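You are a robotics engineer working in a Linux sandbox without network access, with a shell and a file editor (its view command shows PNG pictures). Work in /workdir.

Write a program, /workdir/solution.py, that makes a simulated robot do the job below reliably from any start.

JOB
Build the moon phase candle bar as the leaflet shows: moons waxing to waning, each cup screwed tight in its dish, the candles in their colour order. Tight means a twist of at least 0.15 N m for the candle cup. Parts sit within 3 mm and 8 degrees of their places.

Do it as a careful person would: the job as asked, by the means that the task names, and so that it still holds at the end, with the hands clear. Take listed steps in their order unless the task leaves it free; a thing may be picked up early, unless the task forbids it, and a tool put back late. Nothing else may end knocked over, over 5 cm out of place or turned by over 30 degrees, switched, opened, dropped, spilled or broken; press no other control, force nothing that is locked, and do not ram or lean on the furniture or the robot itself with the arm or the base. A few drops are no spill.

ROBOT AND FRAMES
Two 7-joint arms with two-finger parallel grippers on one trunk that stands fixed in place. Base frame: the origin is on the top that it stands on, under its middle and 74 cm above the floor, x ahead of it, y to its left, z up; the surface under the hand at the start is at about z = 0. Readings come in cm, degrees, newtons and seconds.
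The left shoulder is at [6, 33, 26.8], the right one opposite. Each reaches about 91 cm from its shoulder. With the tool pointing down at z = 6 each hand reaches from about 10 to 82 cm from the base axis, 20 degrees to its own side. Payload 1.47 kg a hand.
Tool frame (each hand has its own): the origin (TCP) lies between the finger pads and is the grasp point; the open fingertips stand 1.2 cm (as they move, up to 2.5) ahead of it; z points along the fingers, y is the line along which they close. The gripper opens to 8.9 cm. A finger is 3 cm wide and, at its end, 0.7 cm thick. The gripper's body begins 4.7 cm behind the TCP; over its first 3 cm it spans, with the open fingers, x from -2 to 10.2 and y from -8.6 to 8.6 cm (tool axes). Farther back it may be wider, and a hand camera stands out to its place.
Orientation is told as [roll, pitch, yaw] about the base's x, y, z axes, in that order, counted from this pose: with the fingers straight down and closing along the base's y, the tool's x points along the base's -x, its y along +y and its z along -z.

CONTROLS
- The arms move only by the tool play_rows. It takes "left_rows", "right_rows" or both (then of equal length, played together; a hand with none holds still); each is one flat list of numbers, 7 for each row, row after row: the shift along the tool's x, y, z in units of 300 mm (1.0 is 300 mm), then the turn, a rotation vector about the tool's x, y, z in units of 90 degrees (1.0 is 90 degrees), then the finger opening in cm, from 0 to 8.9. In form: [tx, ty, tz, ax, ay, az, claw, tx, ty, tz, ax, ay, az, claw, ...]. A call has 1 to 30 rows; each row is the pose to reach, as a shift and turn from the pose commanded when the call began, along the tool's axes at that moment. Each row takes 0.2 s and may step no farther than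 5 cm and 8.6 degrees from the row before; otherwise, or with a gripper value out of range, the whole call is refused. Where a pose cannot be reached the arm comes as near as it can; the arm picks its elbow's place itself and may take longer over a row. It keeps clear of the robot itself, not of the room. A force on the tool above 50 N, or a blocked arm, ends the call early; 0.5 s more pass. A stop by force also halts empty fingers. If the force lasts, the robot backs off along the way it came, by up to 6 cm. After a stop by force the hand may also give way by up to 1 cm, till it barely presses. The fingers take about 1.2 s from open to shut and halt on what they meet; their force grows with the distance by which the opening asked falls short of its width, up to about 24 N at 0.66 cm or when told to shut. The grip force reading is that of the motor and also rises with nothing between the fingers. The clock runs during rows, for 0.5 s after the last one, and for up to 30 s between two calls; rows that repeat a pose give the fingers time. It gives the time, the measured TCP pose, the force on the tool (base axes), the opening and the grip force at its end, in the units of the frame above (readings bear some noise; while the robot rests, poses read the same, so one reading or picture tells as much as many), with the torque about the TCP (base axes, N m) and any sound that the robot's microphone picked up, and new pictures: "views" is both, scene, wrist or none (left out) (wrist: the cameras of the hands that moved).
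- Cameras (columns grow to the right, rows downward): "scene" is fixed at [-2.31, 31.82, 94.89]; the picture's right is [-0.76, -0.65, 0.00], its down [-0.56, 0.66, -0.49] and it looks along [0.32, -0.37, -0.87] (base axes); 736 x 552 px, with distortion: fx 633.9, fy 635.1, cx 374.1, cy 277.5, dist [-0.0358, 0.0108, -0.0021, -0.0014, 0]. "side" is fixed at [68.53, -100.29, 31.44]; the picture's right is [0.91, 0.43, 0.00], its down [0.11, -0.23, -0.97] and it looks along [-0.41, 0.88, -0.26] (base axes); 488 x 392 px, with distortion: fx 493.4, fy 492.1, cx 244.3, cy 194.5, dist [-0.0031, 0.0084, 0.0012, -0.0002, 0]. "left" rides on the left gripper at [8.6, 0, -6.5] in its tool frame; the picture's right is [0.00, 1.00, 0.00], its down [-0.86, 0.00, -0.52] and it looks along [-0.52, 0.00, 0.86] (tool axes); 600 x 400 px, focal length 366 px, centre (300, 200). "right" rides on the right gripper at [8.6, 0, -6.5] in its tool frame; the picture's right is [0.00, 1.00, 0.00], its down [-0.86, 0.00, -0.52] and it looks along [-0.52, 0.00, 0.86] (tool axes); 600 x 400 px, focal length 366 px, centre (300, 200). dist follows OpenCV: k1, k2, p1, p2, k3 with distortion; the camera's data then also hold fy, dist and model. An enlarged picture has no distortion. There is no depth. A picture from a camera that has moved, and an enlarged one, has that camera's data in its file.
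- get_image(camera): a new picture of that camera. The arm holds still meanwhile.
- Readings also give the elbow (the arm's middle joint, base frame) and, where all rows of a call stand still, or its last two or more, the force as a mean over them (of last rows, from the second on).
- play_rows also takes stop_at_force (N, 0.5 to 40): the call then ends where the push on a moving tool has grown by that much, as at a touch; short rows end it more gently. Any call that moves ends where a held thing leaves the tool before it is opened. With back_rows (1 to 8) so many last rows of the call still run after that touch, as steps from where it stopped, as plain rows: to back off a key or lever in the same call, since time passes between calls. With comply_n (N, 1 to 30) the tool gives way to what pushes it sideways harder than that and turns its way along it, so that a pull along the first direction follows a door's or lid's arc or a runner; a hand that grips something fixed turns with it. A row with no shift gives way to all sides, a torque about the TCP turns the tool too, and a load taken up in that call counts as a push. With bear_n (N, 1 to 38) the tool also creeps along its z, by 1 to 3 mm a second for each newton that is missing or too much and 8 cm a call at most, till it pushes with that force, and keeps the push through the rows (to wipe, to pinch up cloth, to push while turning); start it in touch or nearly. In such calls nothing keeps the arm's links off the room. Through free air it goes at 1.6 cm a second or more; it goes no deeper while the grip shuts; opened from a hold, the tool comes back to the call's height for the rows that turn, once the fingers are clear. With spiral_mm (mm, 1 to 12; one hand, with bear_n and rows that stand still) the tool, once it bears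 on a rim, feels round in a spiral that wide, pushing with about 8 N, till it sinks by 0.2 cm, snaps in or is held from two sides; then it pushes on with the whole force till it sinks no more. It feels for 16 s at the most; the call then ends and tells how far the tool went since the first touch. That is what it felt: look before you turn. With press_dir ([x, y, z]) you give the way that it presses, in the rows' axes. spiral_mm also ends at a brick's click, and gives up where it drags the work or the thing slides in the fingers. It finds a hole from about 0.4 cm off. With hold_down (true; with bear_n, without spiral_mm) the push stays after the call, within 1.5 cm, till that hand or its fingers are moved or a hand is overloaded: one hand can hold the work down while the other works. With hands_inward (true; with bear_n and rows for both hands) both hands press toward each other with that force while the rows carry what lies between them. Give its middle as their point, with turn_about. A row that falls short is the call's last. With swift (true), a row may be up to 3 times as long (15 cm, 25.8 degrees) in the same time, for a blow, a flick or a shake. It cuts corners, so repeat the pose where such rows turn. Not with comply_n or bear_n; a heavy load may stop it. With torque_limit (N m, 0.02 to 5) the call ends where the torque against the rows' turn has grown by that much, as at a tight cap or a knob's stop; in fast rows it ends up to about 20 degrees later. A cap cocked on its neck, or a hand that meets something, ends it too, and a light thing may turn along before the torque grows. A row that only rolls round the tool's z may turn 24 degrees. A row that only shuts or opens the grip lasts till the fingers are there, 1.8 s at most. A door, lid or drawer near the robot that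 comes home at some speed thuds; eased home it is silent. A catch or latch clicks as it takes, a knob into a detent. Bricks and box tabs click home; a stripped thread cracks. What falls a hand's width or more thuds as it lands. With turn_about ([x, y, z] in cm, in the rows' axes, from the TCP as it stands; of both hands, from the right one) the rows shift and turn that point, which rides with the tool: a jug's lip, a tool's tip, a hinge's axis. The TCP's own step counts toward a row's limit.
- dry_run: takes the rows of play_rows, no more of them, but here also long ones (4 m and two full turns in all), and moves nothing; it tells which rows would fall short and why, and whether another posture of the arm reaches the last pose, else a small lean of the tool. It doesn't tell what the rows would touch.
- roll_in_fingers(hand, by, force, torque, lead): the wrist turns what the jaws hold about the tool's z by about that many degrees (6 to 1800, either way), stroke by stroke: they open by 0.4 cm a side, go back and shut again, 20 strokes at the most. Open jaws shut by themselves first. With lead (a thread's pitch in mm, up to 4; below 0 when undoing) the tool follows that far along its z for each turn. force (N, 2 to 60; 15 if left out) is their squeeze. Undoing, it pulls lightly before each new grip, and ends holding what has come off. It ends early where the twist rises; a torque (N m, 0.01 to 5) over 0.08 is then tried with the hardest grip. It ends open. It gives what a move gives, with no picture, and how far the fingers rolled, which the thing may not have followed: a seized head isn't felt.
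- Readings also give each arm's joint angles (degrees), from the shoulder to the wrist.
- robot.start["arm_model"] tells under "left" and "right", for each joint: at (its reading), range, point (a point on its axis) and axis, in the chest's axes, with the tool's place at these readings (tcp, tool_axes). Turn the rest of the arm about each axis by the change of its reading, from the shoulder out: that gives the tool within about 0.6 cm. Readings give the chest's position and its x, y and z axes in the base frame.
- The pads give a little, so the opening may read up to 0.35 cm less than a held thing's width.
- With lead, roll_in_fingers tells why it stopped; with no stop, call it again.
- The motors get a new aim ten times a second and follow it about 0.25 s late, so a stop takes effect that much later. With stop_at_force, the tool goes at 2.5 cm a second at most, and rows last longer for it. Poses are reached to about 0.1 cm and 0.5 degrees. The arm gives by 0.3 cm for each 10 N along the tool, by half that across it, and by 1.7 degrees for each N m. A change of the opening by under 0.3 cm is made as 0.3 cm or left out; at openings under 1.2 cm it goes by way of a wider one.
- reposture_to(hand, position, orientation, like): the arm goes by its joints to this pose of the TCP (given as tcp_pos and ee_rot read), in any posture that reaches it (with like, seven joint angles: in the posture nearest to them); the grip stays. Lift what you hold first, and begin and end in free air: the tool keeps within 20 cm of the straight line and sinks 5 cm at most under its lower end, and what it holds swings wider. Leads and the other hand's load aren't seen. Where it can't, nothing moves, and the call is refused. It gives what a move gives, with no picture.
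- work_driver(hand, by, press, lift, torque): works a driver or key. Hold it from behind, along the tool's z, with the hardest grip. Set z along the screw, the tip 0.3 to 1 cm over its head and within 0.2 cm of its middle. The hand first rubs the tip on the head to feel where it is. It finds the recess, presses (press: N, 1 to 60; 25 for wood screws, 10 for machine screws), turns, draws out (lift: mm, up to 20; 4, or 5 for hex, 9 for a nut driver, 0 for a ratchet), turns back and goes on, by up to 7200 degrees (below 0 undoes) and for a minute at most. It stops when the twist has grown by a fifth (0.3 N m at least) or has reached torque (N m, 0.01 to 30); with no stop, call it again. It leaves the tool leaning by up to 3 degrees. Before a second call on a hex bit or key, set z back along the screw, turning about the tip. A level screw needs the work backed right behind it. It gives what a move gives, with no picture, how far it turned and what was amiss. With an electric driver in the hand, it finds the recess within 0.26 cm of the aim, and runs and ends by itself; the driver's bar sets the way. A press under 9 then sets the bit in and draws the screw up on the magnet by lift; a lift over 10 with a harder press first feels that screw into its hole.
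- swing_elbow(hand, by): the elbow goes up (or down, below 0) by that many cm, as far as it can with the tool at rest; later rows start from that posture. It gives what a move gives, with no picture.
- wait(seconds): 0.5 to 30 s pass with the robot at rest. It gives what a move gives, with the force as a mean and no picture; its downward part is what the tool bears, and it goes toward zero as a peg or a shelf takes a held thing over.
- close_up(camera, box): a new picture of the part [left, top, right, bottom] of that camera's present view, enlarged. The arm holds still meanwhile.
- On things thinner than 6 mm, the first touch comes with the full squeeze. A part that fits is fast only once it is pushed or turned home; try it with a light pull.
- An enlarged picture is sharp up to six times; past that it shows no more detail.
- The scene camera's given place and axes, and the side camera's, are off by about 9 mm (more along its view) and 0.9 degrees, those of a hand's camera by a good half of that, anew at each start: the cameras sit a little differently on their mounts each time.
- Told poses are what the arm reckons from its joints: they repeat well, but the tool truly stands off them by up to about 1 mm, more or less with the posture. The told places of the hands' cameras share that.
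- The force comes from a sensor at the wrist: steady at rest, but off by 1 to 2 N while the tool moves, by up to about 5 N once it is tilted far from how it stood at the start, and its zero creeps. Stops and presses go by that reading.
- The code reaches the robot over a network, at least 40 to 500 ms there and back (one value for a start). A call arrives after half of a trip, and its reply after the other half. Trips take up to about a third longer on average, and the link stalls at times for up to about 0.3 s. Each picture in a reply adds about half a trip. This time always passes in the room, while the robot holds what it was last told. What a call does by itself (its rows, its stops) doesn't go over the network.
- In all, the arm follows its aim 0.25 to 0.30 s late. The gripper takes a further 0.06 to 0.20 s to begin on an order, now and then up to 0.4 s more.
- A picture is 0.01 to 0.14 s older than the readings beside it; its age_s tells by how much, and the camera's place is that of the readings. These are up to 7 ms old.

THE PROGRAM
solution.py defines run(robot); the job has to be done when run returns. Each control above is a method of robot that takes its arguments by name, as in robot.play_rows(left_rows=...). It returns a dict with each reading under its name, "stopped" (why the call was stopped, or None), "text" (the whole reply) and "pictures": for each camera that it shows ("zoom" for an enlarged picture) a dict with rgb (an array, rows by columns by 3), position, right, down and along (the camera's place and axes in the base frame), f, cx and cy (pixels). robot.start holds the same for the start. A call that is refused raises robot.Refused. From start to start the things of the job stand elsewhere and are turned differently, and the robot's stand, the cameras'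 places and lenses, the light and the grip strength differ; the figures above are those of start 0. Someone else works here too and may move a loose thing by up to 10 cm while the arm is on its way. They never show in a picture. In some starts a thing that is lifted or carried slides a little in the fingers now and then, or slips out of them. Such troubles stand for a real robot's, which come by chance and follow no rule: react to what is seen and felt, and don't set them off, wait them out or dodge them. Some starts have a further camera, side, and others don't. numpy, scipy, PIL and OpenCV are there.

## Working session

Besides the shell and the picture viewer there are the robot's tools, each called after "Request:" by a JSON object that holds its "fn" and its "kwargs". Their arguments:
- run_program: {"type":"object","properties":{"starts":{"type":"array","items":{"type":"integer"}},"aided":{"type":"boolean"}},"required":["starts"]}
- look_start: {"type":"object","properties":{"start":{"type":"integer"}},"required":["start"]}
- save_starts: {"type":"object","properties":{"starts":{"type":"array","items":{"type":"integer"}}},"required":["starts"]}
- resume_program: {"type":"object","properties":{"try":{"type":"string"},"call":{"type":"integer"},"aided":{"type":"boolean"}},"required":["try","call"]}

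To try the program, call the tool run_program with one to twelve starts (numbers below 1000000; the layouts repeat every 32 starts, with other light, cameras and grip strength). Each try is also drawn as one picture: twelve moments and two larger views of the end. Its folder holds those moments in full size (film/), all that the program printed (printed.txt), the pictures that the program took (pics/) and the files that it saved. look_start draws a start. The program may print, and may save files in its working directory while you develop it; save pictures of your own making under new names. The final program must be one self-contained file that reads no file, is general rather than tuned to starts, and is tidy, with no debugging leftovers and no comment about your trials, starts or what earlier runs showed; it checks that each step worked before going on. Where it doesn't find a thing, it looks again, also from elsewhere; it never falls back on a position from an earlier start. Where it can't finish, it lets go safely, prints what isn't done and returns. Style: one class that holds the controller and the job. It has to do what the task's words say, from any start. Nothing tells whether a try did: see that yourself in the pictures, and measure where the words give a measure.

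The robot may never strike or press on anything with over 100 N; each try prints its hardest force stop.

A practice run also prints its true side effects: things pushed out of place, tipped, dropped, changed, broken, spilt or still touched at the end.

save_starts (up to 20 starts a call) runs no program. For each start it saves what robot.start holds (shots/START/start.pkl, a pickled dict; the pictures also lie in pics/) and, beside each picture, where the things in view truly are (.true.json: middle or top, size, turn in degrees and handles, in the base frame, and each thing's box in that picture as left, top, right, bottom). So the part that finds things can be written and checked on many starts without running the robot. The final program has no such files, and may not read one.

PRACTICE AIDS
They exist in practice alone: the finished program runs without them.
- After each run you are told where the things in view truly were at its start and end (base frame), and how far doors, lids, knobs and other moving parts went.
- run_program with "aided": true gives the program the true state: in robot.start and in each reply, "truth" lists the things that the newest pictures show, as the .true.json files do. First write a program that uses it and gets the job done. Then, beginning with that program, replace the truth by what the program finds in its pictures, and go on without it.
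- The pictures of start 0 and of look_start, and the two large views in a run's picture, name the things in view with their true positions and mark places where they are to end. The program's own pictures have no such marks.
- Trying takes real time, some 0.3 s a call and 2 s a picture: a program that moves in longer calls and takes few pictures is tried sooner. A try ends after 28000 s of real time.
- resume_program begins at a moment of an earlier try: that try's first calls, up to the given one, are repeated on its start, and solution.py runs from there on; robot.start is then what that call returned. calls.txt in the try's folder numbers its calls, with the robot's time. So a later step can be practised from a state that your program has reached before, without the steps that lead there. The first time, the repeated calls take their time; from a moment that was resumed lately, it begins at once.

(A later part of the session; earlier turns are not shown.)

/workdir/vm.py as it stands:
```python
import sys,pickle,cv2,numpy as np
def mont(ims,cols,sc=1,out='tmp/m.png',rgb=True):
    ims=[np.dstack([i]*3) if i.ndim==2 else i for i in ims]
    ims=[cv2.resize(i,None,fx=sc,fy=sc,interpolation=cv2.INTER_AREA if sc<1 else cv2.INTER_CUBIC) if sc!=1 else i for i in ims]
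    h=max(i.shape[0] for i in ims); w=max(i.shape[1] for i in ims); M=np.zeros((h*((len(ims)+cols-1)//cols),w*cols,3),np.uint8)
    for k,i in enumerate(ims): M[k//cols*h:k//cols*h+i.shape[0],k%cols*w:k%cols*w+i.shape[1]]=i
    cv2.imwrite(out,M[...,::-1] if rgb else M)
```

```bash
cd /workdir && wc -l src/*.py dev/*.py && cat src/a_head.py src/b_control.py
```

```text
  193 src/a_head.py
  323 src/b_control.py
  245 src/c_vision.py
   87 src/d_stock.py
  153 src/e_survey.py
  268 src/f_job.py
   16 dev/j1.py
   83 dev/log.py
   25 dev/t1.py
   27 dev/t2.py
   23 dev/t3.py
   17 dev/t4.py
   24 dev/t5.py
 1484 total
"""Builds the moon phase candle bar: seven moons, four dishes, four cups and four candles.

Lengths are in cm and angles in degrees. A pose is a 4 x 4 matrix in the robot's base frame.
Everything is found with the two hand cameras, whose mounts are calibrated on the bar first.
"""
from itertools import product
from types import SimpleNamespace

import cv2
import numpy as np
from scipy.optimize import least_squares
from scipy.spatial.transform import Rotation

HANDS = ('left', 'right')
UP = np.array([0.0, 0.0, 1.0])
TOOL_DOWN = np.diag([-1.0, 1.0, -1.0, 1.0])


def shift(x=0.0, y=0.0, z=0.0):
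    pose = np.eye(4)
    pose[:3, 3] = x, y, z
    return pose


def turn(x=0.0, y=0.0, z=0.0):
    pose = np.eye(4)
    pose[:3, :3] = Rotation.from_rotvec([x, y, z], degrees=True).as_matrix()
    return pose


def apply(pose, points):
    return np.asarray(points, float) @ pose[:3, :3].T + pose[:3, 3]


def inverse(pose):
    return np.linalg.inv(pose)


def rotvec(pose):
    return Rotation.from_matrix(pose[..., :3, :3]).as_rotvec(degrees=True)


def bearing(vector):
    return np.degrees(np.arctan2(vector[..., 1], vector[..., 0]))


def wrap(angle):
    return (angle + 180) % 360 - 180


def yawed(pose, angle):
    """The pose turned about the upright through its origin."""
    return shift(*pose[:3, 3]) @ turn(z=angle) @ shift(*-pose[:3, 3]) @ pose


def hand_pose(point, azimuth, tilt=0.0):
    """Fingers down at the point, the camera on the side of the azimuth and raised by the tilt."""
    return shift(*point) @ turn(z=azimuth + 180) @ TOOL_DOWN @ turn(y=tilt)


def fingertip(opening):
    """How far the fingertips stand ahead of the TCP."""
    return np.sqrt(30.25 - (opening / 2 - 0.9) ** 2) - 3.0


def pinch(point, azimuth, tilt, width, floor):
    """The tool pose that has the point between the pads and the fingers' lowest corner at the floor's height."""
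    side, lean, height = (1 if tilt >= 0 else -1), np.radians(abs(tilt) + 1e-6), point[2] - floor
    behind = (min(height / np.tan(lean), 3 / np.cos(lean) - height * np.tan(lean)) - height * np.tan(lean)) / 2
    corner = apply(shift(*point) @ turn(z=azimuth), [-side * behind, 0, -height])
    return hand_pose(corner, azimuth, tilt) @ shift(1.5 * side, 0, -fingertip(width))


CAMERA_MOUNT = shift(8.62, 0, -6.46) @ turn(z=90) @ turn(x=-31.12)


def lattice(x, y, z, pitch):
    """Points that fill the box with these ranges."""
    axes = [np.linspace(a, b, int(np.ceil(abs(b - a) / pitch)) + 1) for a, b in (x, y, z)]
    return np.stack(np.meshgrid(*axes), -1).reshape(-1, 3)


def finger_boxes(opening):
    """The two fingers as boxes in the tool frame."""
    tip, inner = fingertip(opening), opening / 2
    return [((-1.5, 1.5), (side * inner, side * (inner + thick)), (tip - back, tip - front))
            for side in (1, -1) for thick, front, back in ((0.7, 0, 1.0), (1.35, 1.0, 4.1), (1.9, 4.1, 5.1))]


def hand_spheres(opening):
    """Rows of x, y, z and radius that cover the hand and its camera, in the tool frame."""
    tip = fingertip(opening)
    parts = [(lattice(*box, 1.4 if i % 3 == 1 else 1.0), 0.2 if i % 3 else 0.1) for i, box in enumerate(finger_boxes(opening))]
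    for x, side in product((-0.5, 0.5), (1, -1)):
        knuckle = [x, side * (5.3 + 0.37 * opening), tip - 6.6 - 0.18 * opening]
        parts += [(np.linspace([x, side * (opening / 2 + 1.8), tip - 5.3], knuckle, 6), 0.25),
                  (np.linspace(knuckle, [x, side * 5, -6.5 - 0.3 * opening], 4), 0.3)]
    parts += [(lattice((-x, x), (-y, y), (z, z), 2.1), 1.0) for x, y, z in
              ((1.6, 4.2, -5.6), (1.9, 4.2, -7.6), (2.1, 4.0, -9.8), (2.4, 3.8, -12), (2.7, 3.5, -14.5))]
    parts += [(lattice((-4.4, -4.4), (-0.9, 0.9), (-11.4, -9.5), 2), 1.4),
              (np.linspace([4.5, 0, -12.3], [7.5, 0, -10], 3), 0.9), ([[9.35, 0, -8.55]], 2.2)]
    return np.vstack([np.c_[points, np.full(len(points), radius)] for points, radius in parts])


class Setback(Exception):
    """A step did not work out; it may be tried again after a fresh look."""


class Blocked(Setback):
    """The arm cannot take the planned posture; another one may do."""


CELL = 0.25
MAP_ORIGIN = np.array([-20.0, -100.0])
MAP_SHAPE = (440, 800)


def circle(radius, z=0.0, count=24):
    angles = np.linspace(0, 2 * np.pi, count, endpoint=False)
    return np.c_[radius * np.cos(angles), radius * np.sin(angles), np.full(count, z)]


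def ramp(values, zero, one):
    return np.clip((values - zero) / (one - zero), 0, 1)


def block(length, width, low, high):
    return lattice((-length / 2, length / 2), (-width / 2, width / 2), (low, high), 1000)


def cylinder(radius, low, high):
    return np.vstack([circle(radius, low), circle(radius, high)])


def moon_shape(terminator):
    """A foot and a disc, in slices. The origin is under the foot; the round side faces +x."""
    angles = np.radians(np.linspace(-90, 90, 13))
    rims = [[[x, y, 2.8 + 2.5 * np.sin(angle)] for x in 2.5 * np.cos(angle) * np.array([1, terminator])
             for y in (-0.4, 0.4)] for angle in angles]
    return [block(2.8, 0.9, 0, 0.65)] + [np.array(a + b) for a, b in zip(rims, rims[1:])]


BAR_TOP = 2.2
BAR = lattice((-21, 21), (-6, 5.6), (0, BAR_TOP), 50)
RACK_TOP = 2.0
SLOTS = [shift(5.8 * (i - 3), 3.4, BAR_TOP) for i in range(7)]
STUDS = [shift(10 * (i - 1.5), -2.6, BAR_TOP) for i in range(4)]
MOONS = {'crescent': moon_shape(0.4), 'half': moon_shape(0.0), 'gibbous': moon_shape(-0.48), 'full': moon_shape(-1.0)}
DISH_RIM = circle(2.6, 1.1, 48)
CANDLE_TIP = np.vstack([circle(0.65, 9.2), circle(0.2, 10)])
SHAPES = {'dish': [DISH_RIM], 'cup': [cylinder(1.2, -1.55, 1.55)], 'candle': [np.vstack([circle(0.65, 1.6), CANDLE_TIP])], **MOONS}
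HIDDEN = {'moon': [block(1.6, 0.7, -1.1, 0)], 'dish': [cylinder(2.6, 0, 1.1)], 'cup': [],
          'candle': [cylinder(0.65, 0, 1.6), cylinder(0.1, 10, 11)]}
COLOURS = ('green', 'yellow', 'red', 'blue')
PHASES = ('crescent', 'half', 'gibbous', 'full', 'gibbous', 'half', 'crescent')
SLOT_HOLE = block(1.92, 0.87, -0.08, -0.08)
STUD = cylinder(0.27, 0.05, 1.12)
MAST_FOOT = [cylinder(4.7, 0, 4.5), block(7, 7, 4.5, 7.5), lattice((-10, 7.3), (-2.7, 2.7), (8.5, 10.6), 1000),
             cylinder(3.6, 8.5, 13) - [7.5, 0, 0]]
MAST = [np.vstack([circle(1.7, z) - [0.2 * z - 1.7, 0, 0] for z in (low, low + 8)]) for low in range(10, 58, 8)]


def make_part(kind, sort, pose):
    """A moon's sort is its phase and a candle's its colour. The shape is what shows of the body; a cup's z points to its socket."""
    shape = SHAPES[sort if kind == 'moon' else kind]
    return SimpleNamespace(kind=kind, sort=sort, pose=pose, shape=shape, body=shape + HIDDEN[kind],
                           colour={'moon': 'gold', 'dish': 'grey', 'cup': 'brass'}.get(kind, sort), score=0.0, known=False)


def moved(part, pose):
    return make_part(part.kind, part.sort, pose)


def middle(part):
    points = apply(part.pose, np.vstack(part.shape))
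    return (points.min(0) + points.max(0)) / 2


def standing(part):
    return abs(part.pose[2, 2]) > 0.7


PLACES = {('moon', i): make_part('moon', PHASES[i], SLOTS[i] @ turn(z=180 * (i > 3))) for i in range(7)}
PLACES.update({('dish', i): make_part('dish', None, STUDS[i]) for i in range(4)})
PLACES.update({('cup', i): make_part('cup', None, STUDS[i] @ shift(z=1.84)) for i in range(4)})
PLACES.update({('candle', i): make_part('candle', COLOURS[i], STUDS[i] @ shift(z=1.68)) for i in range(4)})
DEPTHS = {'moon': 1.1, 'dish': 1.2, 'cup': 0.6, 'candle': 1.7}
WIDTHS = {'moon': 0.8, 'dish': 5.2, 'cup': 2.4, 'candle': 1.3}
HOLDS = {'moon': [(3.6, 1.8), (4.4, 3.7)], 'dish': [(0.7, 0.25)], 'cup': [(0.75, -0.1)], 'candle': [(8.0, 5.9)]}
THREAD = 0.3
HOVER = 7.0
SPARE = 1.1
LEVELS = np.array([1.2, 2.2, 2.5, 3.5, 4.6, 5.7, 7.6, 10.6, 11.7, 15, 21, 30, 90])


class CandleBar:
    """The controller and the job."""

    def __init__(self, robot):
        self.robot = robot
        self.reading = robot.start
        self.arms = [self.describe_arm(name) for name in HANDS]
        column = [cylinder(6.5, 0, 1.5)] + [cylinder(5, z, z + 6) for z in range(1, 30, 6)]
        self.uprights = MAST_FOOT + MAST + [apply(shift(*arm.shoulder[:2]), piece) for arm in self.arms for piece in column]
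        self.bar = self.leaflet = None
        self.parts = []
        self.done = set()
        self.misses = []
        self.clutter = np.zeros(MAP_SHAPE, np.float32)
        self.levels = []
        self.map_obstacles()

    # ------------------------------------------------------------------ kinematics

    def describe_arm(self, name):
        model = self.reading['arm_model'][name]
        chest, tool = shift(*self.reading['chest position']), shift(*model['tcp'])
        chest[:3, :3] = np.transpose(self.reading['chest axes'])
        tool[:3, :3] = np.transpose(model['tool_axes'])
        axes = np.array(model['axis']) @ chest[:3, :3].T
        arm = SimpleNamespace(name=name, axes=axes / np.linalg.norm(axes, axis=1, keepdims=True),
                              points=apply(chest, model['point']), at=np.array(model['at']),
                              limits=np.array(model['range']), tool=chest @ tool, mount=CAMERA_MOUNT,
                              claw=8.9, load=None, parked=False, sweeps=0)
        arm.shoulder = arm.points[0]
        arm.side = np.sign(arm.shoulder[1])
        arm.aim = self.pose(arm)
        return arm

    def pose(self, arm):
        pose = shift(*self.reading[arm.name + '_tcp_pos'])
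        pose[:3, :3] = Rotation.from_euler('xyz', self.reading[arm.name + '_ee_rot'], degrees=True).as_matrix()
        return pose @ TOOL_DOWN

    def joints(self, arm):
        return np.array(self.reading[arm.name + '_joint angles'], float)

    def width(self, arm):
        return self.reading[arm.name + '_grip_width']

    def forward(self, arm, joints):
        """Tool poses, joint axes and joint points for rows of joint angles."""
        carried = np.tile(np.eye(4), (len(joints), 1, 1))
        axes, points = [], []
        for axis, point, angle in zip(arm.axes, arm.points, np.radians(joints - arm.at).T):
            axes.append(carried[:, :3, :3] @ axis)
            points.append(carried[:, :3, :3] @ point + carried[:, :3, 3])
            carried[:, :3, :3] = carried[:, :3, :3] @ Rotation.from_rotvec(angle[:, None] * axis).as_matrix()
            carried[:, :3, 3] = points[-1] - carried[:, :3, :3] @ point
        return carried @ arm.tool, np.stack(axes, 1), np.stack(points, 1)

    def solve(self, arm, goals, seeds):
        """Joint angles near the seeds that reach the goal poses, and by how much they miss them."""
        joints = seeds.copy()
        for step in range(32):
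            tools, axes, points = self.forward(arm, joints)
            error = np.c_[goals[:, :3, 3] - tools[:, :3, 3], 25 * np.radians(rotvec(goals @ inverse(tools)))]
            jacobian = np.concatenate([np.cross(axes, tools[:, None, :3, 3] - points), 25 * axes], 2)
            excess = joints - np.clip(joints, arm.limits[:, 0] + 8, arm.limits[:, 1] - 8)
            stiff, pull = 300 * (excess != 0), np.array([0, 0, 1, 0, 0.3, 0, 0]) * (step < 24)
            matrix = jacobian @ jacobian.transpose(0, 2, 1) + np.eye(7) * (1 + pull + stiff)[:, None]
            push = jacobian @ error[..., None] + np.radians(pull * (seeds - joints) - stiff * excess)[..., None]
            change = np.degrees(np.linalg.solve(matrix, push)[..., 0])
            joints += change * 15 / np.maximum(15, abs(change).max(1, keepdims=True))
        return joints, np.linalg.norm(error, axis=1)

    def seeds(self, arm, goals, flip):
        """Elbow-up postures; a flipped wrist (1 or -1) reaches close to the arm's own column."""
        sense = np.sign(arm.axes[0, 2])
        heading = bearing(goals[:, :3, 3] - arm.shoulder)
        camera = bearing(goals[:, :3, 1]) + 90
        seeds = np.tile([0.0, -12, 0, 150, 165 * flip, -32 if flip else 40, 0], (len(goals), 1))
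        seeds[:, 0] = sense * heading
        seeds[:, 6] = wrap(sense * (heading - camera) - seeds[:, 4])
        return seeds

    # ------------------------------------------------------------------ obstacles

    @staticmethod
    def cells(points):
        """Row and column of the map cells under these points."""
        index = np.rint((np.asarray(points)[..., :2] - MAP_ORIGIN) / CELL).astype(int)
        return np.clip(index[..., 0], 0, MAP_SHAPE[0] - 1), np.clip(index[..., 1], 0, MAP_SHAPE[1] - 1)

    def paint(self, chart, points, value):
        """Fills the hull of the points in a map."""
        corners = np.stack(self.cells(points)[::-1], -1).astype(np.int32)
        cv2.fillConvexPoly(chart, cv2.convexHull(corners), float(value))

    def placed(self):
        return [self.target(key) for key in self.done]

    def map_obstacles(self, without=None):
        """Keeps, for each level, the distance to the nearest thing at least that high."""
        solids = [apply(shift(*arm.shoulder[:2]), circle(6.5, 2.2)) for arm in self.arms]
        solids += MAST_FOOT + [lattice((-20, 1.5), (-2, 2), (90, 90), 30)]
        if self.bar is not None:
            solids += [apply(self.bar, BAR)] + [apply(self.bar @ stud, STUD) for stud in STUDS]
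            solids += [apply(self.leaflet, lattice((0.55 * low - 0.5, 21), (-21.5, 21.5), (high, high), 50))
                       for low, high in zip(np.r_[0, LEVELS], LEVELS[:-1])]
            solids += [apply(part.pose, np.vstack(part.body)) for part in self.parts + self.placed() if part is not without]
        heights = np.zeros(MAP_SHAPE, np.float32)
        for points in sorted(solids, key=lambda points: points[:, 2].max()):
            self.paint(heights, points, points[:, 2].max())
        heights = np.searchsorted(LEVELS + 0.06, np.maximum(heights, self.clutter)) + (heights + self.clutter > 0)
        self.levels = [(LEVELS[level - 1], CELL * cv2.distanceTransform(np.uint8(heights < level), cv2.DIST_L2, 5))
                       for level in np.unique(heights[heights > 0])]

    def room(self, spheres):
        """The gaps between spheres and the things on the table; the fingertips' small spheres may skim over them."""
        row, column = self.cells(spheres)
        z, radius = spheres[..., 2], spheres[..., 3]
        trust = np.where(radius < 0.3, 25, 1)
        gaps = trust * z
        for height, distance in self.levels:
            gaps = np.minimum(gaps, np.hypot(distance[row, column], trust * np.maximum(z - height, 0)))
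        return gaps - radius

    def link_spheres(self, arm, joints):
        """Spheres over the upper arm, and over the forearm and the wrist."""
        tools, axes, points = self.forward(arm, joints)
        shoulder, elbow, wrist, flange = points[:, 0], points[:, 3], points[:, 5], points[:, 6]

        def chain(start, end, count, radius):
            centres = np.linspace(start, end, count, axis=1)
            return np.concatenate([centres, np.full((*centres.shape[:2], 1), radius)], 2)

        upper = [chain(shoulder, shoulder - 6 * arm.side * axes[:, 1], 2, 5.5), chain(shoulder, elbow, 6, 5.5)]
        lower = [chain(elbow, wrist, 7, 5.5), chain(flange + 10 * (flange - tools[:, :3, 3]) / 15.3, flange, 4, 4.7)]
        return np.concatenate(upper, 1), np.concatenate(lower, 1)

    @staticmethod
    def carried_spheres(tools, spheres):
        centres = spheres[:, :3] @ tools[:, :3, :3].transpose(0, 2, 1) + tools[:, None, :3, 3]
        return np.concatenate([centres, np.broadcast_to(spheres[:, 3:], (*centres.shape[:2], 1))], 2)

    def clearance(self, arm, joints, spheres, other_too=False):
        """For each posture, the least gap of the arm and the tool's spheres to the table's things and the robot."""
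        def gaps(ours, theirs):
            distance = np.linalg.norm(ours[:, :, None, :3] - theirs[:, None, :, :3], axis=3)
            return (distance - ours[:, :, None, 3] - theirs[:, None, :, 3]).min((1, 2))

        hand = self.carried_spheres(self.forward(arm, joints)[0], spheres)
        upper, lower = self.link_spheres(arm, joints)
        other = self.other(arm)
        fixed = [[*each.shoulder[:2], z, 6.0] for each in self.arms for z in range(3, 24, 4)]
        fixed += [[*other.shoulder + [0, 0, z], 13.0] for z in (0, 10)]
        if other_too:
            posture = self.joints(other)[None]
            fixed += list(np.concatenate(self.link_spheres(other, posture), 1)[0])
            fixed += [[*point, 7.0] for point in apply(self.pose(other), [[0, 0, -3], [6, 0, -8], [0, 0, -10]])]
        moving = np.concatenate([hand, lower], 1)
        return np.min([self.room(np.concatenate([hand, lower, upper[:, 4:]], 1)).min(1),
                       gaps(moving, np.array(fixed)[None]), gaps(hand, upper),
                       gaps(lower[:, -4:], upper[:, :5])], 0)

    def other(self, arm):
        return self.arms[arm is self.arms[0]]

    def plan(self, arm, routes, opening, margin=0.1):
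        """The cost and the first posture of each route, a list of poses whose last is the tightest."""
        routes, spheres = np.array(routes), hand_spheres(opening)
        costs, postures = np.full(len(routes), np.inf), np.zeros((len(routes), 7))
        gaps = np.min([self.room(self.carried_spheres(poses, spheres)).min(1) for poses in routes.swapaxes(0, 1)], 0)
        reach = np.linalg.norm(routes[:, -1, :2, 3] - arm.shoulder[:2], axis=1)
        for flip in (0, 1, -1):
            open_ = np.flatnonzero((gaps > margin) & (reach < (27 if flip else 88)))
            if not len(open_):
                continue
            joints, cost = self.seeds(arm, routes[open_, -1], flip), np.zeros(len(open_))
            for poses in routes[open_].swapaxes(0, 1)[::-1]:
                before = joints
                joints, miss = self.solve(arm, poses, joints)
                gap = self.clearance(arm, joints, spheres)
                strain = (((joints[:, 2] / 70) ** 2 + (joints[:, 6] / 160) ** 6 + np.maximum(0, 3 - joints[:, 3] / 20))
                          + 1.5 * abs(flip) + 3 * np.maximum(0, 1 - (gap - margin) / 2.5) ** 2)
                jump = cost.any() and abs(joints - before)[:, 3:6].max(1) > 70
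                cost = np.maximum(cost, np.where((miss < 0.08) & (gap > margin) & ~np.asarray(jump), strain + 1e-6, np.inf))
            cost += sum(8 * (abs(joints - posture).max(1) < 25) for each, posture in self.misses if each is arm)
            better = cost < costs[open_]
            costs[open_[better]], postures[open_[better]] = cost[better], joints[better]
        return costs, postures

    # ------------------------------------------------------------------ motion

    def call(self, control, **arguments):
        reply = getattr(self.robot, control)(**arguments)
        if 'left_tcp_pos' in reply:
            self.reading = reply
        return reply

    def rows(self, arm, goal, step, hold=0):
        way = inverse(arm.aim) @ goal
        offset, rotation = way[:3, 3], rotvec(way)
        count = int(np.clip(np.ceil(max(np.linalg.norm(offset) / step, np.linalg.norm(rotation) / 8)), 1, 30 - hold))
        shares = np.minimum(np.arange(1, count + hold + 1) / count, 1)
        flat = [float(value) for share in shares for value in (*offset * share / 30, *rotation * share / 90, arm.claw)]
        return {arm.name + '_rows': flat}

    def move(self, arm, goal, step=3.0, hold=0, **options):
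        """Goes straight to the goal; tells whether something stopped the move."""
        stopped = self.call('play_rows', **self.rows(arm, goal, step, hold), **options)['stopped']
        astray = np.linalg.norm(self.pose(arm)[:3, 3] - goal[:3, 3]) > 1.0
        arm.aim = self.pose(arm) if stopped or astray else goal
        return bool(stopped) or astray

    def rise(self, arm, height, **options):
        return self.move(arm, shift(z=height) @ arm.aim, **options)

    def grip(self, arm, opening):
        arm.claw = opening
        self.move(arm, arm.aim)
        return self.width(arm)

    def reposture(self, arm, goal, joints):
        angles = Rotation.from_matrix((goal @ TOOL_DOWN)[:3, :3]).as_euler('xyz', degrees=True)
        try:
            reply = self.call('reposture_to', hand=arm.name, position=goal[:3, 3].tolist(),
                              orientation=angles.tolist(), like=joints.tolist())
        except self.robot.Refused:
            return False
        arm.aim = goal
        if reply['stopped'] or np.linalg.norm(self.pose(arm)[:3, 3] - goal[:3, 3]) > 1.0:
            arm.aim = self.pose(arm)
            raise Setback('the arm was stopped on its way')
        return True

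    def find_way(self, arm, joints):
        """Postures to pass through, the given one last, so that the arm and its load stay clear."""
        spheres = hand_spheres(self.width(arm))
        if arm.load:
            spheres = np.vstack([spheres, np.pad(apply(arm.load.pose, np.vstack(arm.load.body)), [(0, 0), (0, 1)])])
        spheres[:, 3] = np.maximum(spheres[:, 3], 0.3)
        ends = np.array([self.joints(arm), joints])
        tools = self.forward(arm, ends)[0]
        ways = [[]]
        for height in (20, 32):
            raised = tools.copy()
            raised[:, 2, 3] = np.maximum(raised[:, 2, 3] + 5, height)
            first, last = self.solve(arm, raised, ends)[0]
            ways += [[first], [last], [first, last]]
        tucked = [np.array([q[0] + q[2], -25, 0, 115, 0, 90, wrap(q[4] + q[6])]) for q in ends]
        ways += [[first, tucked[0], last], [first, tucked[1], last], [first, *tucked, last]]
        end_gaps = self.clearance(arm, ends, spheres, True)
        best, best_gap = None, min(0.0, end_gaps.min() - 0.5)
        for way in ways:
            stops = [ends[0], *way, joints]
            path = np.vstack([np.linspace(a, b, int(abs(b - a).max() / 3) + 2) for a, b in zip(stops, stops[1:])])
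            gaps = self.clearance(arm, path, spheres, True)
            away = np.linalg.norm(self.forward(arm, path)[0][:, None, :3, 3] - tools[:, :3, 3], axis=2)
            if (gaps >= np.minimum(2.5, (end_gaps - 0.3 + 0.1 * away).min(1))).all():
                return stops[1:]
            if gaps.min() > best_gap:
                best, best_gap = stops[1:], gaps.min()
        if best is None:
            raise self.blocked(arm, joints, 'there is no free way')
        return best

    def blocked(self, arm, joints, why):
        """Notes a posture that later plans are to avoid."""
        self.misses.append((arm, joints))
        return Blocked(why)

    @staticmethod
    def insist(action):
        """Repeats an action that plans its own way, as long as it is only blocked."""
        for _ in range(5):
            try:
                return action()
            except Blocked:
                continue
        return action()

    def swing(self, arm, start, end, goal=None, depth=5):
        """Goes from one posture to the next, in pieces so short that the robot has no other way to choose."""
        tools = self.forward(arm, np.linspace(start, end, 9))[0]
        bulge = np.linalg.norm(tools[:, :3, 3] - np.linspace(tools[0, :3, 3], tools[-1, :3, 3], 9), axis=1).max()
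        sag = tools[[0, -1], 2, 3].min() - tools[:, 2, 3].min()
        lean = np.linalg.norm(tools[:, :3, 2] - np.linspace(tools[0, :3, 2], tools[-1, :3, 2], 9), axis=1).max()
        short = bulge < 7 and sag < 3 and lean < (0.15 if arm.load else 0.6)
        if (short or not depth) and self.reposture(arm, tools[-1] if goal is None else goal, end):
            return True
        halfway = (start + end) / 2
        return depth > 0 and self.swing(arm, start, halfway, None, depth - 1) and self.swing(arm, halfway, end, goal, depth - 1)

    def travel(self, arm, goal, joints, then=None):
        """Takes the arm through free air to the goal, in the posture given, and makes sure that it can go on from there."""
        if not self.other(arm).parked and arm.parked:
            self.park(self.other(arm))
        stops = self.find_way(arm, joints)
        arm.parked = False
        if not all(self.swing(arm, self.joints(arm), stop, goal if stop is stops[-1] else None) for stop in stops):
            raise self.blocked(arm, joints, 'the arm cannot get there')
        if then is not None and 'fall short' in self.call('dry_run', **self.rows(arm, then, 1.0))['text']:
            raise self.blocked(arm, joints, 'the arm cannot get down there')

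    def go(self, arm, goals, penalties=0.0):
        """Travels to the handiest of these poses."""
        def attempt():
            costs, postures = self.plan(arm, [[goal] for goal in goals], self.width(arm), margin=1.0)
            best = np.argmin(costs + penalties)
            if costs[best] == np.inf:
                raise Setback('a pose is out of reach')
            self.travel(arm, goals[best], postures[best])

        self.insist(attempt)

    def around(self, arm, heading, reach, height, tilt=0.0):
        """A pose at that reach from the arm's column; the heading counts outward from straight ahead."""
        azimuth = arm.side * heading
        return hand_pose(apply(shift(*arm.shoulder[:2]) @ turn(z=azimuth), [reach, 0, height]), azimuth, tilt)

    def park(self, arm):
        arm.parked = False
        self.go(arm, [self.around(arm, heading, 36, 36) for heading in (70, 100)], [0, 2])
        arm.parked = True
```

```bash
cd /workdir && cat src/f_job.py dev/log.py build.sh res.py off.py
```

```text
    # ------------------------------------------------------------------ planning a transfer

    @staticmethod
    def grasps(part):
        """Families of tool poses that take the part; within a family it comes to sit alike in the hand."""
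        width, axis = WIDTHS[part.kind], part.pose[:3, 2]
        if abs(axis[2]) > 0.7:
            point = apply(part.pose, [{'crescent': 1, 'half': 1, 'gibbous': 0.6}.get(part.sort, 0), 0, 0])
            yaw = bearing(part.pose[:3, 0])
            families = [[yaw], [yaw + 180]] if part.kind == 'moon' else [range(0, 360, 15)]
            for (rank, (height, floor)), tilt, azimuths in product(enumerate(HOLDS[part.kind]), (0, 20, -20, 38, -38), families):
                yield 2 * rank + 0.05 * abs(tilt), [pinch(point + height * UP, azimuth, tilt, width, point[2] + floor) for azimuth in azimuths]
        else:
            for tilt, yaw, along in [(55, 180, 0.94), (-35, 0, 0.94), (45, 180, 1.05), (-45, 0, 1.05), (-25, 0, 0.94),
                                     *product((0, 25, -25), (0, 180), [0])]:
                point = apply(part.pose, [0, 0, along])
                yield 0.5 * (abs(tilt) == 25), [pinch(point, bearing(axis) + yaw, tilt, width, point[2] - width / 2 + 0.1)]

    @staticmethod
    def in_hand(part, grasp):
        """The part in the tool's frame; a round one is given the turn that lays its y along the tool's."""
        pose = inverse(grasp) @ part.pose
        return moved(part, pose if part.kind == 'moon' else pose @ turn(z=bearing(pose[1]) - 90))

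    def plan_setting(self, arm, load, goals, screwed):
        """The cost, the posture above and the tool pose for setting a load down at the handiest goal."""
        seats = [goal @ inverse(load.pose) for goal in goals]
        seats = [seat for seat in seats if seat[2, 2] < (-0.97 if screwed else -0.35)]
        if not seats:
            return np.inf, None, None
        routes = [[shift(z=HOVER) @ seat, seat @ shift(z=-HOVER)] + [seat @ turn(z=roll) for roll in (-120, -60) if screwed] + [seat]
                  for seat in seats]
        costs, postures = self.plan(arm, routes, WIDTHS[load.kind] + SPARE)
        return costs.min(), postures[costs.argmin()], seats[costs.argmin()]

    def plan_transfer(self, arms, part, goals, screwed=False):
        """The cheapest way for one of the arms to take the part to one of the goal poses."""
        best = SimpleNamespace(cost=np.inf)
        for (penalty, grasps), arm in product(self.grasps(part), arms):
            extra = penalty + 0.5 * arm.parked
            if extra >= best.cost:
                continue
            routes = [[grasp @ shift(z=-HOVER), shift(z=HOVER) @ grasp, grasp] for grasp in grasps]
            costs, postures = self.plan(arm, routes, WIDTHS[part.kind] + SPARE)
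            grasp, cost = grasps[costs.argmin()], costs.min() + extra
            if cost < best.cost:
                cost += self.plan_setting(arm, self.in_hand(part, grasp), goals, screwed)[0]
            if cost < best.cost:
                best = SimpleNamespace(cost=cost, arm=arm, grasp=grasp, posture=postures[costs.argmin()], goals=goals)
        return best

    @staticmethod
    def variants(part):
        """The poses that differ only by the part's symmetry."""
        step = 15 if part.kind != 'moon' else 180 if part.sort == 'full' else 360
        return [yawed(part.pose, yaw) for yaw in range(0, 360, step)]

    def free_spots(self, near):
        """Roomy places on the table, the handier first."""
        points = lattice((4, 60), (-60, 60), (0, 0), 2)
        room = self.levels[0][1][self.cells(points)]
        reaches = np.linalg.norm(points[:, None, :2] - [arm.shoulder[:2] for arm in self.arms], axis=2)
        costs = (np.maximum(0, 9 - room) + 0.2 * np.maximum(0, 28 - reaches.min(1))
                 + 0.05 * np.linalg.norm(points[:, None] - near, axis=2).sum(1))
        spots = []
        for index in np.argsort(costs):
            if room[index] > 3.5 and len(spots) < 20 and all(np.linalg.norm(points[index] - spot) > 7 for spot in spots):
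                spots.append(points[index])
        return [shift(*spot) for spot in spots]

    def plan_staging(self, part, target):
        """A transfer to a free spot: upright if it can then go on to its target, else lying where there is more room."""
        spots, options = self.free_spots([middle(part), middle(target)]), []
        for spot in spots:
            staged = moved(part, spot @ shift(z=1.55 * (part.kind == 'cup')))
            transfer = self.plan_transfer(self.arms, part, self.variants(staged))
            if transfer.cost < np.inf:
                transfer.cost += self.plan_transfer(self.arms, staged, self.variants(target), part.kind == 'cup').cost
            options += [transfer] * int(transfer.cost < np.inf)
            if len(options) == 3:
                break
        for spot in spots[:6] if part.kind == 'cup' and not options else []:
            lying = [spot @ shift(z=1.2) @ turn(z=yaw) @ turn(y=90) for yaw in range(0, 360, 30)]
            routes = [[next(self.grasps(moved(part, pose)))[1][0]] for pose in lying]
            costs = np.min([self.plan(arm, routes, WIDTHS['cup'] + SPARE)[0] for arm in self.arms], 0)
            goals = [pose @ turn(z=roll) for pose, cost in zip(lying, costs) if cost < costs.min() + 1 for roll in (0, 180)]
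            options.append(self.plan_transfer(self.arms, part, goals))
            options[-1].cost += costs.min()
        return min(options, key=lambda option: option.cost, default=SimpleNamespace(cost=np.inf))

    # ------------------------------------------------------------------ handling

    def check_hold(self, arm):
        if abs(self.width(arm) - WIDTHS[arm.load.kind]) > 0.4:
            kind, arm.load = arm.load.kind, None
            raise Setback(f'the {kind} is not in the hand')

    def take(self, part, transfer):
        arm, hold = transfer.arm, inverse(part.pose) @ transfer.grasp
        self.grip(arm, WIDTHS[part.kind] + SPARE)
        self.travel(arm, transfer.grasp @ shift(z=-HOVER), transfer.posture)
        found = self.sight(self.look(arm), [part], 1.5, (3,) if part.kind == 'moon' or not standing(part) else ())
        if part.kind == 'moon':
            found.pose = found.pose @ shift(x=(inverse(found.pose) @ part.pose)[0, 3])
        grasp = found.pose @ hold
        if self.move(arm, grasp @ shift(z=0.5 - HOVER), 1.0) or self.move(arm, grasp, 0.5, stop_at_force=5):
            raise Setback(f'the hand met something on its way to the {part.kind}')
        self.grip(arm, max(0.0, WIDTHS[part.kind] - 0.8))
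        arm.load, arm.source = self.in_hand(found, grasp), found
        self.check_hold(arm)
        self.parts = [other for other in self.parts if other is not part]
        self.rise(arm, HOVER, step=0.7)
        self.check_hold(arm)

    def carry(self, arm, goals, screwed=False):
        """Brings the load over the handiest goal and gives that goal."""
        cost, posture, seat = self.plan_setting(arm, arm.load, goals, screwed)
        if cost == np.inf:
            raise Setback(f'the {arm.load.kind} cannot be set down there')
        self.travel(arm, shift(z=HOVER) @ seat, posture)
        self.check_hold(arm)
        return seat @ arm.load.pose

    def lower(self, arm, seat, depth):
        """Lowers the load till it touches; tells how far above the seat it stays."""
        if not self.move(arm, shift(z=depth + 0.3) @ seat, 0.5, stop_at_force=5):
            self.move(arm, shift(z=-0.3) @ seat, 0.15, stop_at_force=3)
        self.check_hold(arm)
        return self.pose(arm)[2, 3] - seat[2, 3]

    def insert(self, arm, seat, depth):
        """Lowers the load into its place, and feels round for the way in when it lands on the rim."""
        if self.lower(arm, seat, depth) > depth / 2:
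            self.rise(arm, 0.25)
            self.move(arm, arm.aim, hold=2, bear_n=8, spiral_mm=4, press_dir=(-arm.aim[2, :3]).tolist())
            arm.aim = self.pose(arm)
            self.check_hold(arm)
        if self.pose(arm)[2, 3] - seat[2, 3] > depth / 2:
            self.rise(arm, depth + 1, step=0.5)
            raise Setback(f'the {arm.load.kind} does not go into its place')

    def release(self, arm):
        if arm.load:
            self.grip(arm, WIDTHS[arm.load.kind] + SPARE)
        arm.load = None

    def withdraw(self, arm):
        self.move(arm, arm.aim @ shift(z=-HOVER), 1.0)

    def screw_tight(self, arm):
        """Turns the cup that sits on its stud till the twist rises."""
        for _ in range(2):
            reply = self.call('roll_in_fingers', hand=arm.name, by=1500, force=20, torque=0.22, lead=1.0)
            arm.aim = self.pose(arm)
            if 'twist' in (reply['stopped'] or ''):
                break
        self.grip(arm, WIDTHS['cup'] + SPARE)
        if 'twist' not in (reply['stopped'] or ''):
            raise Setback('the cup does not tighten')

    def stage(self, part, transfer):
        """Moves a part to a free spot."""
        arm = transfer.arm
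        self.take(part, transfer)
        goal = self.carry(arm, transfer.goals)
        self.look(arm)
        if self.lower(arm, goal @ inverse(arm.load.pose), 0.5) > 0.6:
            raise Setback('the spot is not free')
        vars(part).update(pose=goal)
        self.release(arm)
        self.parts.append(part)
        self.withdraw(arm)

    def put_back(self, arm):
        """Returns the load to where it was taken from."""
        part = arm.source
        seat = self.carry(arm, self.variants(part)) @ inverse(arm.load.pose)
        try:
            self.insert(arm, seat, DEPTHS[part.kind])
        except Setback:
            if arm.load:
                self.lower(arm, seat, DEPTHS[part.kind])
        self.release(arm)
        self.withdraw(arm)

    def fit(self, arm, key):
        """Puts the load in its place on the bar and checks that it sits there."""
        kind, screwed = key[0], key[0] == 'cup'
        for attempt in range(3):
            goal = self.carry(arm, self.variants(self.target(key)), screwed)
            goal = inverse(self.bar) @ goal
            self.sight_bar(self.look(arm))
            seat = shift(z=THREAD * screwed) @ self.bar @ goal @ inverse(arm.load.pose)
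            try:
                self.insert(arm, seat, DEPTHS[kind])
                break
            except Setback:
                if attempt == 2 or not arm.load:
                    raise
        self.release(arm)
        if screwed:
            self.screw_tight(arm)
        self.withdraw(arm)
        self.done.add(key)
        self.look(arm)

    # ------------------------------------------------------------------ the job

    def target(self, key):
        return moved(PLACES[key], self.bar @ PLACES[key].pose)

    def choose(self, key):
        """The loose part for a place: of the right sort, and as far left or right among its like as the place is."""
        target = self.target(key)
        while True:
            alike = [part for part in self.parts if (part.kind, part.sort) == (target.kind, target.sort)]
            alike = alike or [part for part in self.parts if part.kind == target.kind == 'moon' and not part.known]
            if not alike:
                raise Setback(f'no {target.kind} for this place is in sight')
            rivals = [self.target(other) for other in PLACES if other not in self.done and PLACES[other].sort == target.sort and other[0] == key[0]]
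            rank = sum(rival.pose[1, 3] < target.pose[1, 3] - 0.1 for rival in rivals)
            part = sorted(alike, key=lambda part: part.pose[1, 3])[min(rank, len(alike) - 1)]
            self.map_obstacles(part)
            if part.known or not (part.kind == 'moon' or not standing(part)):
                return part
            self.inspect(min(self.arms, key=lambda arm: np.linalg.norm(arm.shoulder - middle(part)) + 15 * arm.parked), part)

    def place(self, key):
        part, target = self.choose(key), self.target(key)
        for _ in range(4):
            self.map_obstacles(part)
            transfer = self.plan_transfer(self.arms, part, self.variants(target), key[0] == 'cup')
            if transfer.cost < np.inf:
                self.take(part, transfer)
                return self.fit(transfer.arm, key)
            transfer = self.plan_staging(part, target)
            if transfer.cost == np.inf:
                break
            self.stage(part, transfer)
        raise Setback(f'no way was found to bring the {part.kind} to its place')

    def recover(self):
        """Brings the hands up, empty."""
        for arm in self.arms:
            if arm.load:
                self.put_back(arm)
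            if not arm.parked and self.pose(arm)[2, 3] < 20:
                self.grip(arm, min(8.9, max(arm.claw, self.width(arm) + SPARE)))
                self.withdraw(arm)
        self.map_obstacles()

    def build(self):
        self.get_bearings()
        for key in [key for key in PLACES if key not in self.done]:
            for attempt in range(3):
                try:
                    if attempt:
                        self.survey()
                    self.place(key)
                    break
                except Setback as setback:
                    print(f'{key[0]} {key[1] + 1}: {setback}')
                    self.recover()
        self.map_obstacles()
        for arm in self.arms:
            if not arm.parked:
                self.park(arm)


import pickle, time, sys, traceback, zlib, base64
class Dev(CandleBar):
    saved, lines, n, step, states = [], [], 0, None, {}
    def snapshot(self):
        d = {k: v for k, v in vars(self).items() if k not in ('robot', 'levels', 'truth')}
        d['reading'] = {k: v for k, v in self.reading.items() if k not in ('pictures', 'truth')}
        self.states[self.n] = zlib.compress(pickle.dumps(d))
    def fit(self, arm, key):
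        self.snapshot(); self.log('SNAP fit'); return super().fit(arm, key)
    def survey(self):
        self.snapshot(); self.log('SNAP survey'); return super().survey()
    def log(self, *a, show=False):
        s = '%d t%.0f %s ' % (self.n, self.reading['t'], self.step or '') + ' '.join(str(np.round(x, 2).tolist()) if isinstance(x, (np.ndarray, float, np.floating)) else str(x) for x in a)
        self.lines.append(s)
        if show: print(s)
    def call(self, control, **k):
        try: r = super().call(control, **k)
        except self.robot.Refused as e:
            self.log('REFUSED', control, str(e)[:150]); raise
        self.n += 1
        if r.get('truth'): self.truth = r['truth']
        if r.get('stopped'):
            h = k.get('hand') or ('left' if 'left_rows' in k else 'right')
            self.log('stopped', control, r['stopped'][:70], np.array(r[h + '_tcp_pos']), 'F', np.array(r[h + '_ft_force']), 'w', r[h + '_grip_width'])
        snd = [l for l in r['text'].split('\n') if l.startswith('sound')]
        if snd: self.log(snd[0])
        if control == 'roll_in_fingers': self.log([l for l in r['text'].split('\n') if l.startswith(('fingers rolled', 'strokes'))], np.array(r[k['hand'] + '_tcp_pos']))
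        return r
    def look(self, arm):
        self.truth = None
        v = super().look(arm)
        self.saved.append(dict(rgb=cv2.imencode('.png', v.rgb)[1], f=v.f, cx=v.centre[0] + .5, cy=v.centre[1] + .5, tool=v.tool, hand=arm.name, opening=v.opening,
            tag=sys._getframe(1).f_code.co_name, n=self.n, step=self.step, load=arm.load and (arm.load.kind, arm.load.sort, arm.load.pose), bar=self.bar, done=set(self.done), truth=self.truth,
            parts=[(p.kind, p.sort, p.pose) for p in self.parts]))
        return v
    def calibrate(self, views, pose):
        r = super().calibrate(views, pose); self.log('calibrated', views[0].arm.name, len(views), 'agree', r[1], r[0][:2, 3], bearing(r[0][:3, 0])); return r
    def take_stock(self, views):
        t = time.time(); super().take_stock(views)
        self.log('stock', len(views), '%.0fs' % (time.time() - t), ' '.join('%s%s(%.0f,%.0f)%d' % (p.kind[:2], (p.sort or '')[:2], *middle(p)[:2], 100 * p.score) for p in self.parts))
    def sight(self, view, guesses, radius, yaws=()):
        try: p = super().sight(view, guesses, radius, yaws)
        except Setback: self.log('sight failed', self.recognise([view], guesses, radius, yaws).score); raise
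        self.saved[-1]['found'] = (p.kind, p.sort, p.pose)
        self.log('sight', p.kind, p.sort, p.pose[:3, 3], 'd', (p.pose - guesses[0].pose)[:2, 3], 'score', self.rate([view], p, .3).score); return p
    def sight_bar(self, view):
        b = self.bar; super().sight_bar(view); d = inverse(b) @ self.bar
        self.saved[-1]['found'] = self.bar
        self.log('bar d', d[:2, 3], bearing(d[:3, 0]))
    def take(self, part, t):
        self.log('take', t.arm.name, part.kind, part.sort, 'cost', t.cost, 'tilt', np.degrees(np.arcsin(t.grasp[2, 0])), 'q', t.posture.round().astype(int))
        super().take(part, t); self.log('held w', self.width(t.arm))
        if EXTRA: self.look(t.arm)
    def lower(self, arm, seat, depth):
        h = super().lower(arm, seat, depth); self.log('lower', h, 'F', np.array(self.reading[arm.name + '_ft_force'])); return h
    def find_way(self, arm, joints):
        w = super().find_way(arm, joints)
        if len(w) > 1: self.log('vias', len(w) - 1)
        return w
    def place(self, key):
        self.step = '%s%d' % key; self.snapshot(); self.log('SNAP real %.0f' % (time.time() - T0))
        if time.time() - T0 > LIMIT or sum('SETBACK' in l for l in self.lines) >= 8: raise RuntimeError('dev limit')
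        try: return super().place(key)
        except Setback as e: self.log('SETBACK', e); raise
EXTRA = True
LIMIT = 4500
STATE = None
T0 = time.time()
def job(c): c.build()
def run(robot):
    t = time.time()
    if STATE:
        c = Dev.__new__(Dev); vars(c).update(pickle.loads(zlib.decompress(base64.b64decode(STATE)))); c.robot = robot
        if 'left_tcp_pos' in robot.start: c.reading = robot.start
        c.map_obstacles(); c.get_bearings = lambda: None
    else: c = Dev(robot)
    try: job(c)
    except Exception: print(traceback.format_exc()[-400:])
    print('done', len(c.done), 'calls', c.n, 't', c.reading['t'], 'real %.0f' % (time.time() - t), 'cpu %.0f' % time.process_time())
    open('log.txt', 'w').write('\n'.join(c.lines) + '\n')
    pickle.dump(dict(states=c.states, views=c.saved, mounts=[a.mount for a in c.arms], colours=[getattr(a, 'table_colour', None) for a in c.arms], leaflet=c.leaflet, clutter=c.clutter.astype(np.float16)), open('views.pkl', 'wb'))
#!/bin/bash
# usage: build.sh [dev tail]
cd /workdir; cat src/[a-z]_*.py $1 > solution.py; python -c "import ast;ast.parse(open('solution.py').read())" && wc -l solution.py
# usage: res.py run start call [job file]
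import sys,pickle,base64,subprocess
D=pickle.load(open(f'/workdir/runs/{sys.argv[1]}_start{sys.argv[2]}/views.pkl','rb'))
s=open('/workdir/dev/log.py').read()+'\nSTATE = %r\n'%base64.b64encode(D['states'][int(sys.argv[3])]).decode()
if len(sys.argv)>4: s+=open(sys.argv[4]).read()
open('/workdir/tmp/tail.py','w').write(s); subprocess.run(['/workdir/build.sh','tmp/tail.py'])
import glob,pickle,sys,time,os
sys.path.insert(0,'/workdir')
src=''.join(open(f).read() for f in sorted(glob.glob('/workdir/src/[a-z]_*.py')))
open('/workdir/tmp/built.py','w').write(src)
exec(compile(src,'/workdir/tmp/built.py','exec'))
from truth import truth
from vm import mont
np.set_printoptions(precision=2,suppress=True,linewidth=200)

class Fake:
    Refused=Exception
    def __init__(s,n): s.start=pickle.load(open(f'/workdir/shots/{n%32}/start.pkl','rb'))
def load(run,n):
    c=CandleBar(Fake(n)); V=[]
    for v in pickle.load(open(f'/workdir/runs/{run}_start{n}/views.pkl','rb')):
        w=c.make_view(c.arms[HANDS.index(v['hand'])],v,v['tool'],v['opening']); w.tag=v['tag']; V.append(w)
    for a in c.arms: c.learn_table_colour(a,[v for v in V if v.arm is a and v.tag=='s'])
    return c,V
def yaw(p): return bearing(p[:3,0])
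def draw(c,v,pose,pieces,im=None,col=(0,255,0),sc=1):
    im=cv2.resize(v.rgb,None,fx=sc,fy=sc,interpolation=cv2.INTER_CUBIC) if im is None else im
    for p in pieces:
        p=p[0] if isinstance(p,tuple) else p
        uv=np.clip((c.project(v,apply(pose,p))+.5)*sc-.5,-4000,4000)
        cv2.polylines(im,[cv2.convexHull(np.int32(uv*16))],True,col,1,cv2.LINE_AA,4)
    return im
def load2(run,n,tags=None):
    D=pickle.load(open(f'/workdir/runs/{run}_start{n}/views.pkl','rb')); c=CandleBar(Fake(n if n%32<22 else 0)); V=[]
    for a,m,col in zip(c.arms,D['mounts'],D['colours']): a.mount,a.table_colour=m,col
    c.leaflet=D['leaflet']; c.clutter=D['clutter'].astype(np.float32)
    for v in D['views']:
        if tags and v['tag'] not in tags: continue
        v=dict(v,rgb=cv2.imdecode(v['rgb'],1)); w=c.make_view(c.arms[HANDS.index(v['hand'])],v,v['tool'],v['opening'])
        w.load=v['load'] and make_part(*v['load'])
        for k in ('tag','n','step','bar','done','truth','parts'): setattr(w,k,v[k])
        w.found=v.get('found'); V.append(w)
    return c,V
def marks(c,v,pose,pieces,reach,im,sc):
    for p,name in pieces:
        pts,px,nm,sh=c.edge_marks(v,pose,p,name,reach)
        for u,s in zip(px,sh): cv2.circle(im,tuple(int(x) for x in (u+.5)*sc),1,(255,255,0) if s else (255,0,0),-1)
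    return im
import zlib,re
def state(run,n,call,D=None):
    D=D or pickle.load(open(f'/workdir/runs/{run}_start{n}/views.pkl','rb'))
    c=CandleBar.__new__(CandleBar); vars(c).update(pickle.loads(zlib.decompress(D['states'][call]))); c.robot=Fake(0); c.map_obstacles(); return c
def loglines(run,n): return open(f'/workdir/runs/{run}_start{n}/log.txt').read().split('\n')
def desc(P): return '(%.0f,%.0f,%.0f az%.0f t%.0f)'%(*P[:3,3],bearing(P[:3,0]+1e-9*P[:3,2]),np.degrees(np.arcsin(P[2,0])))
```

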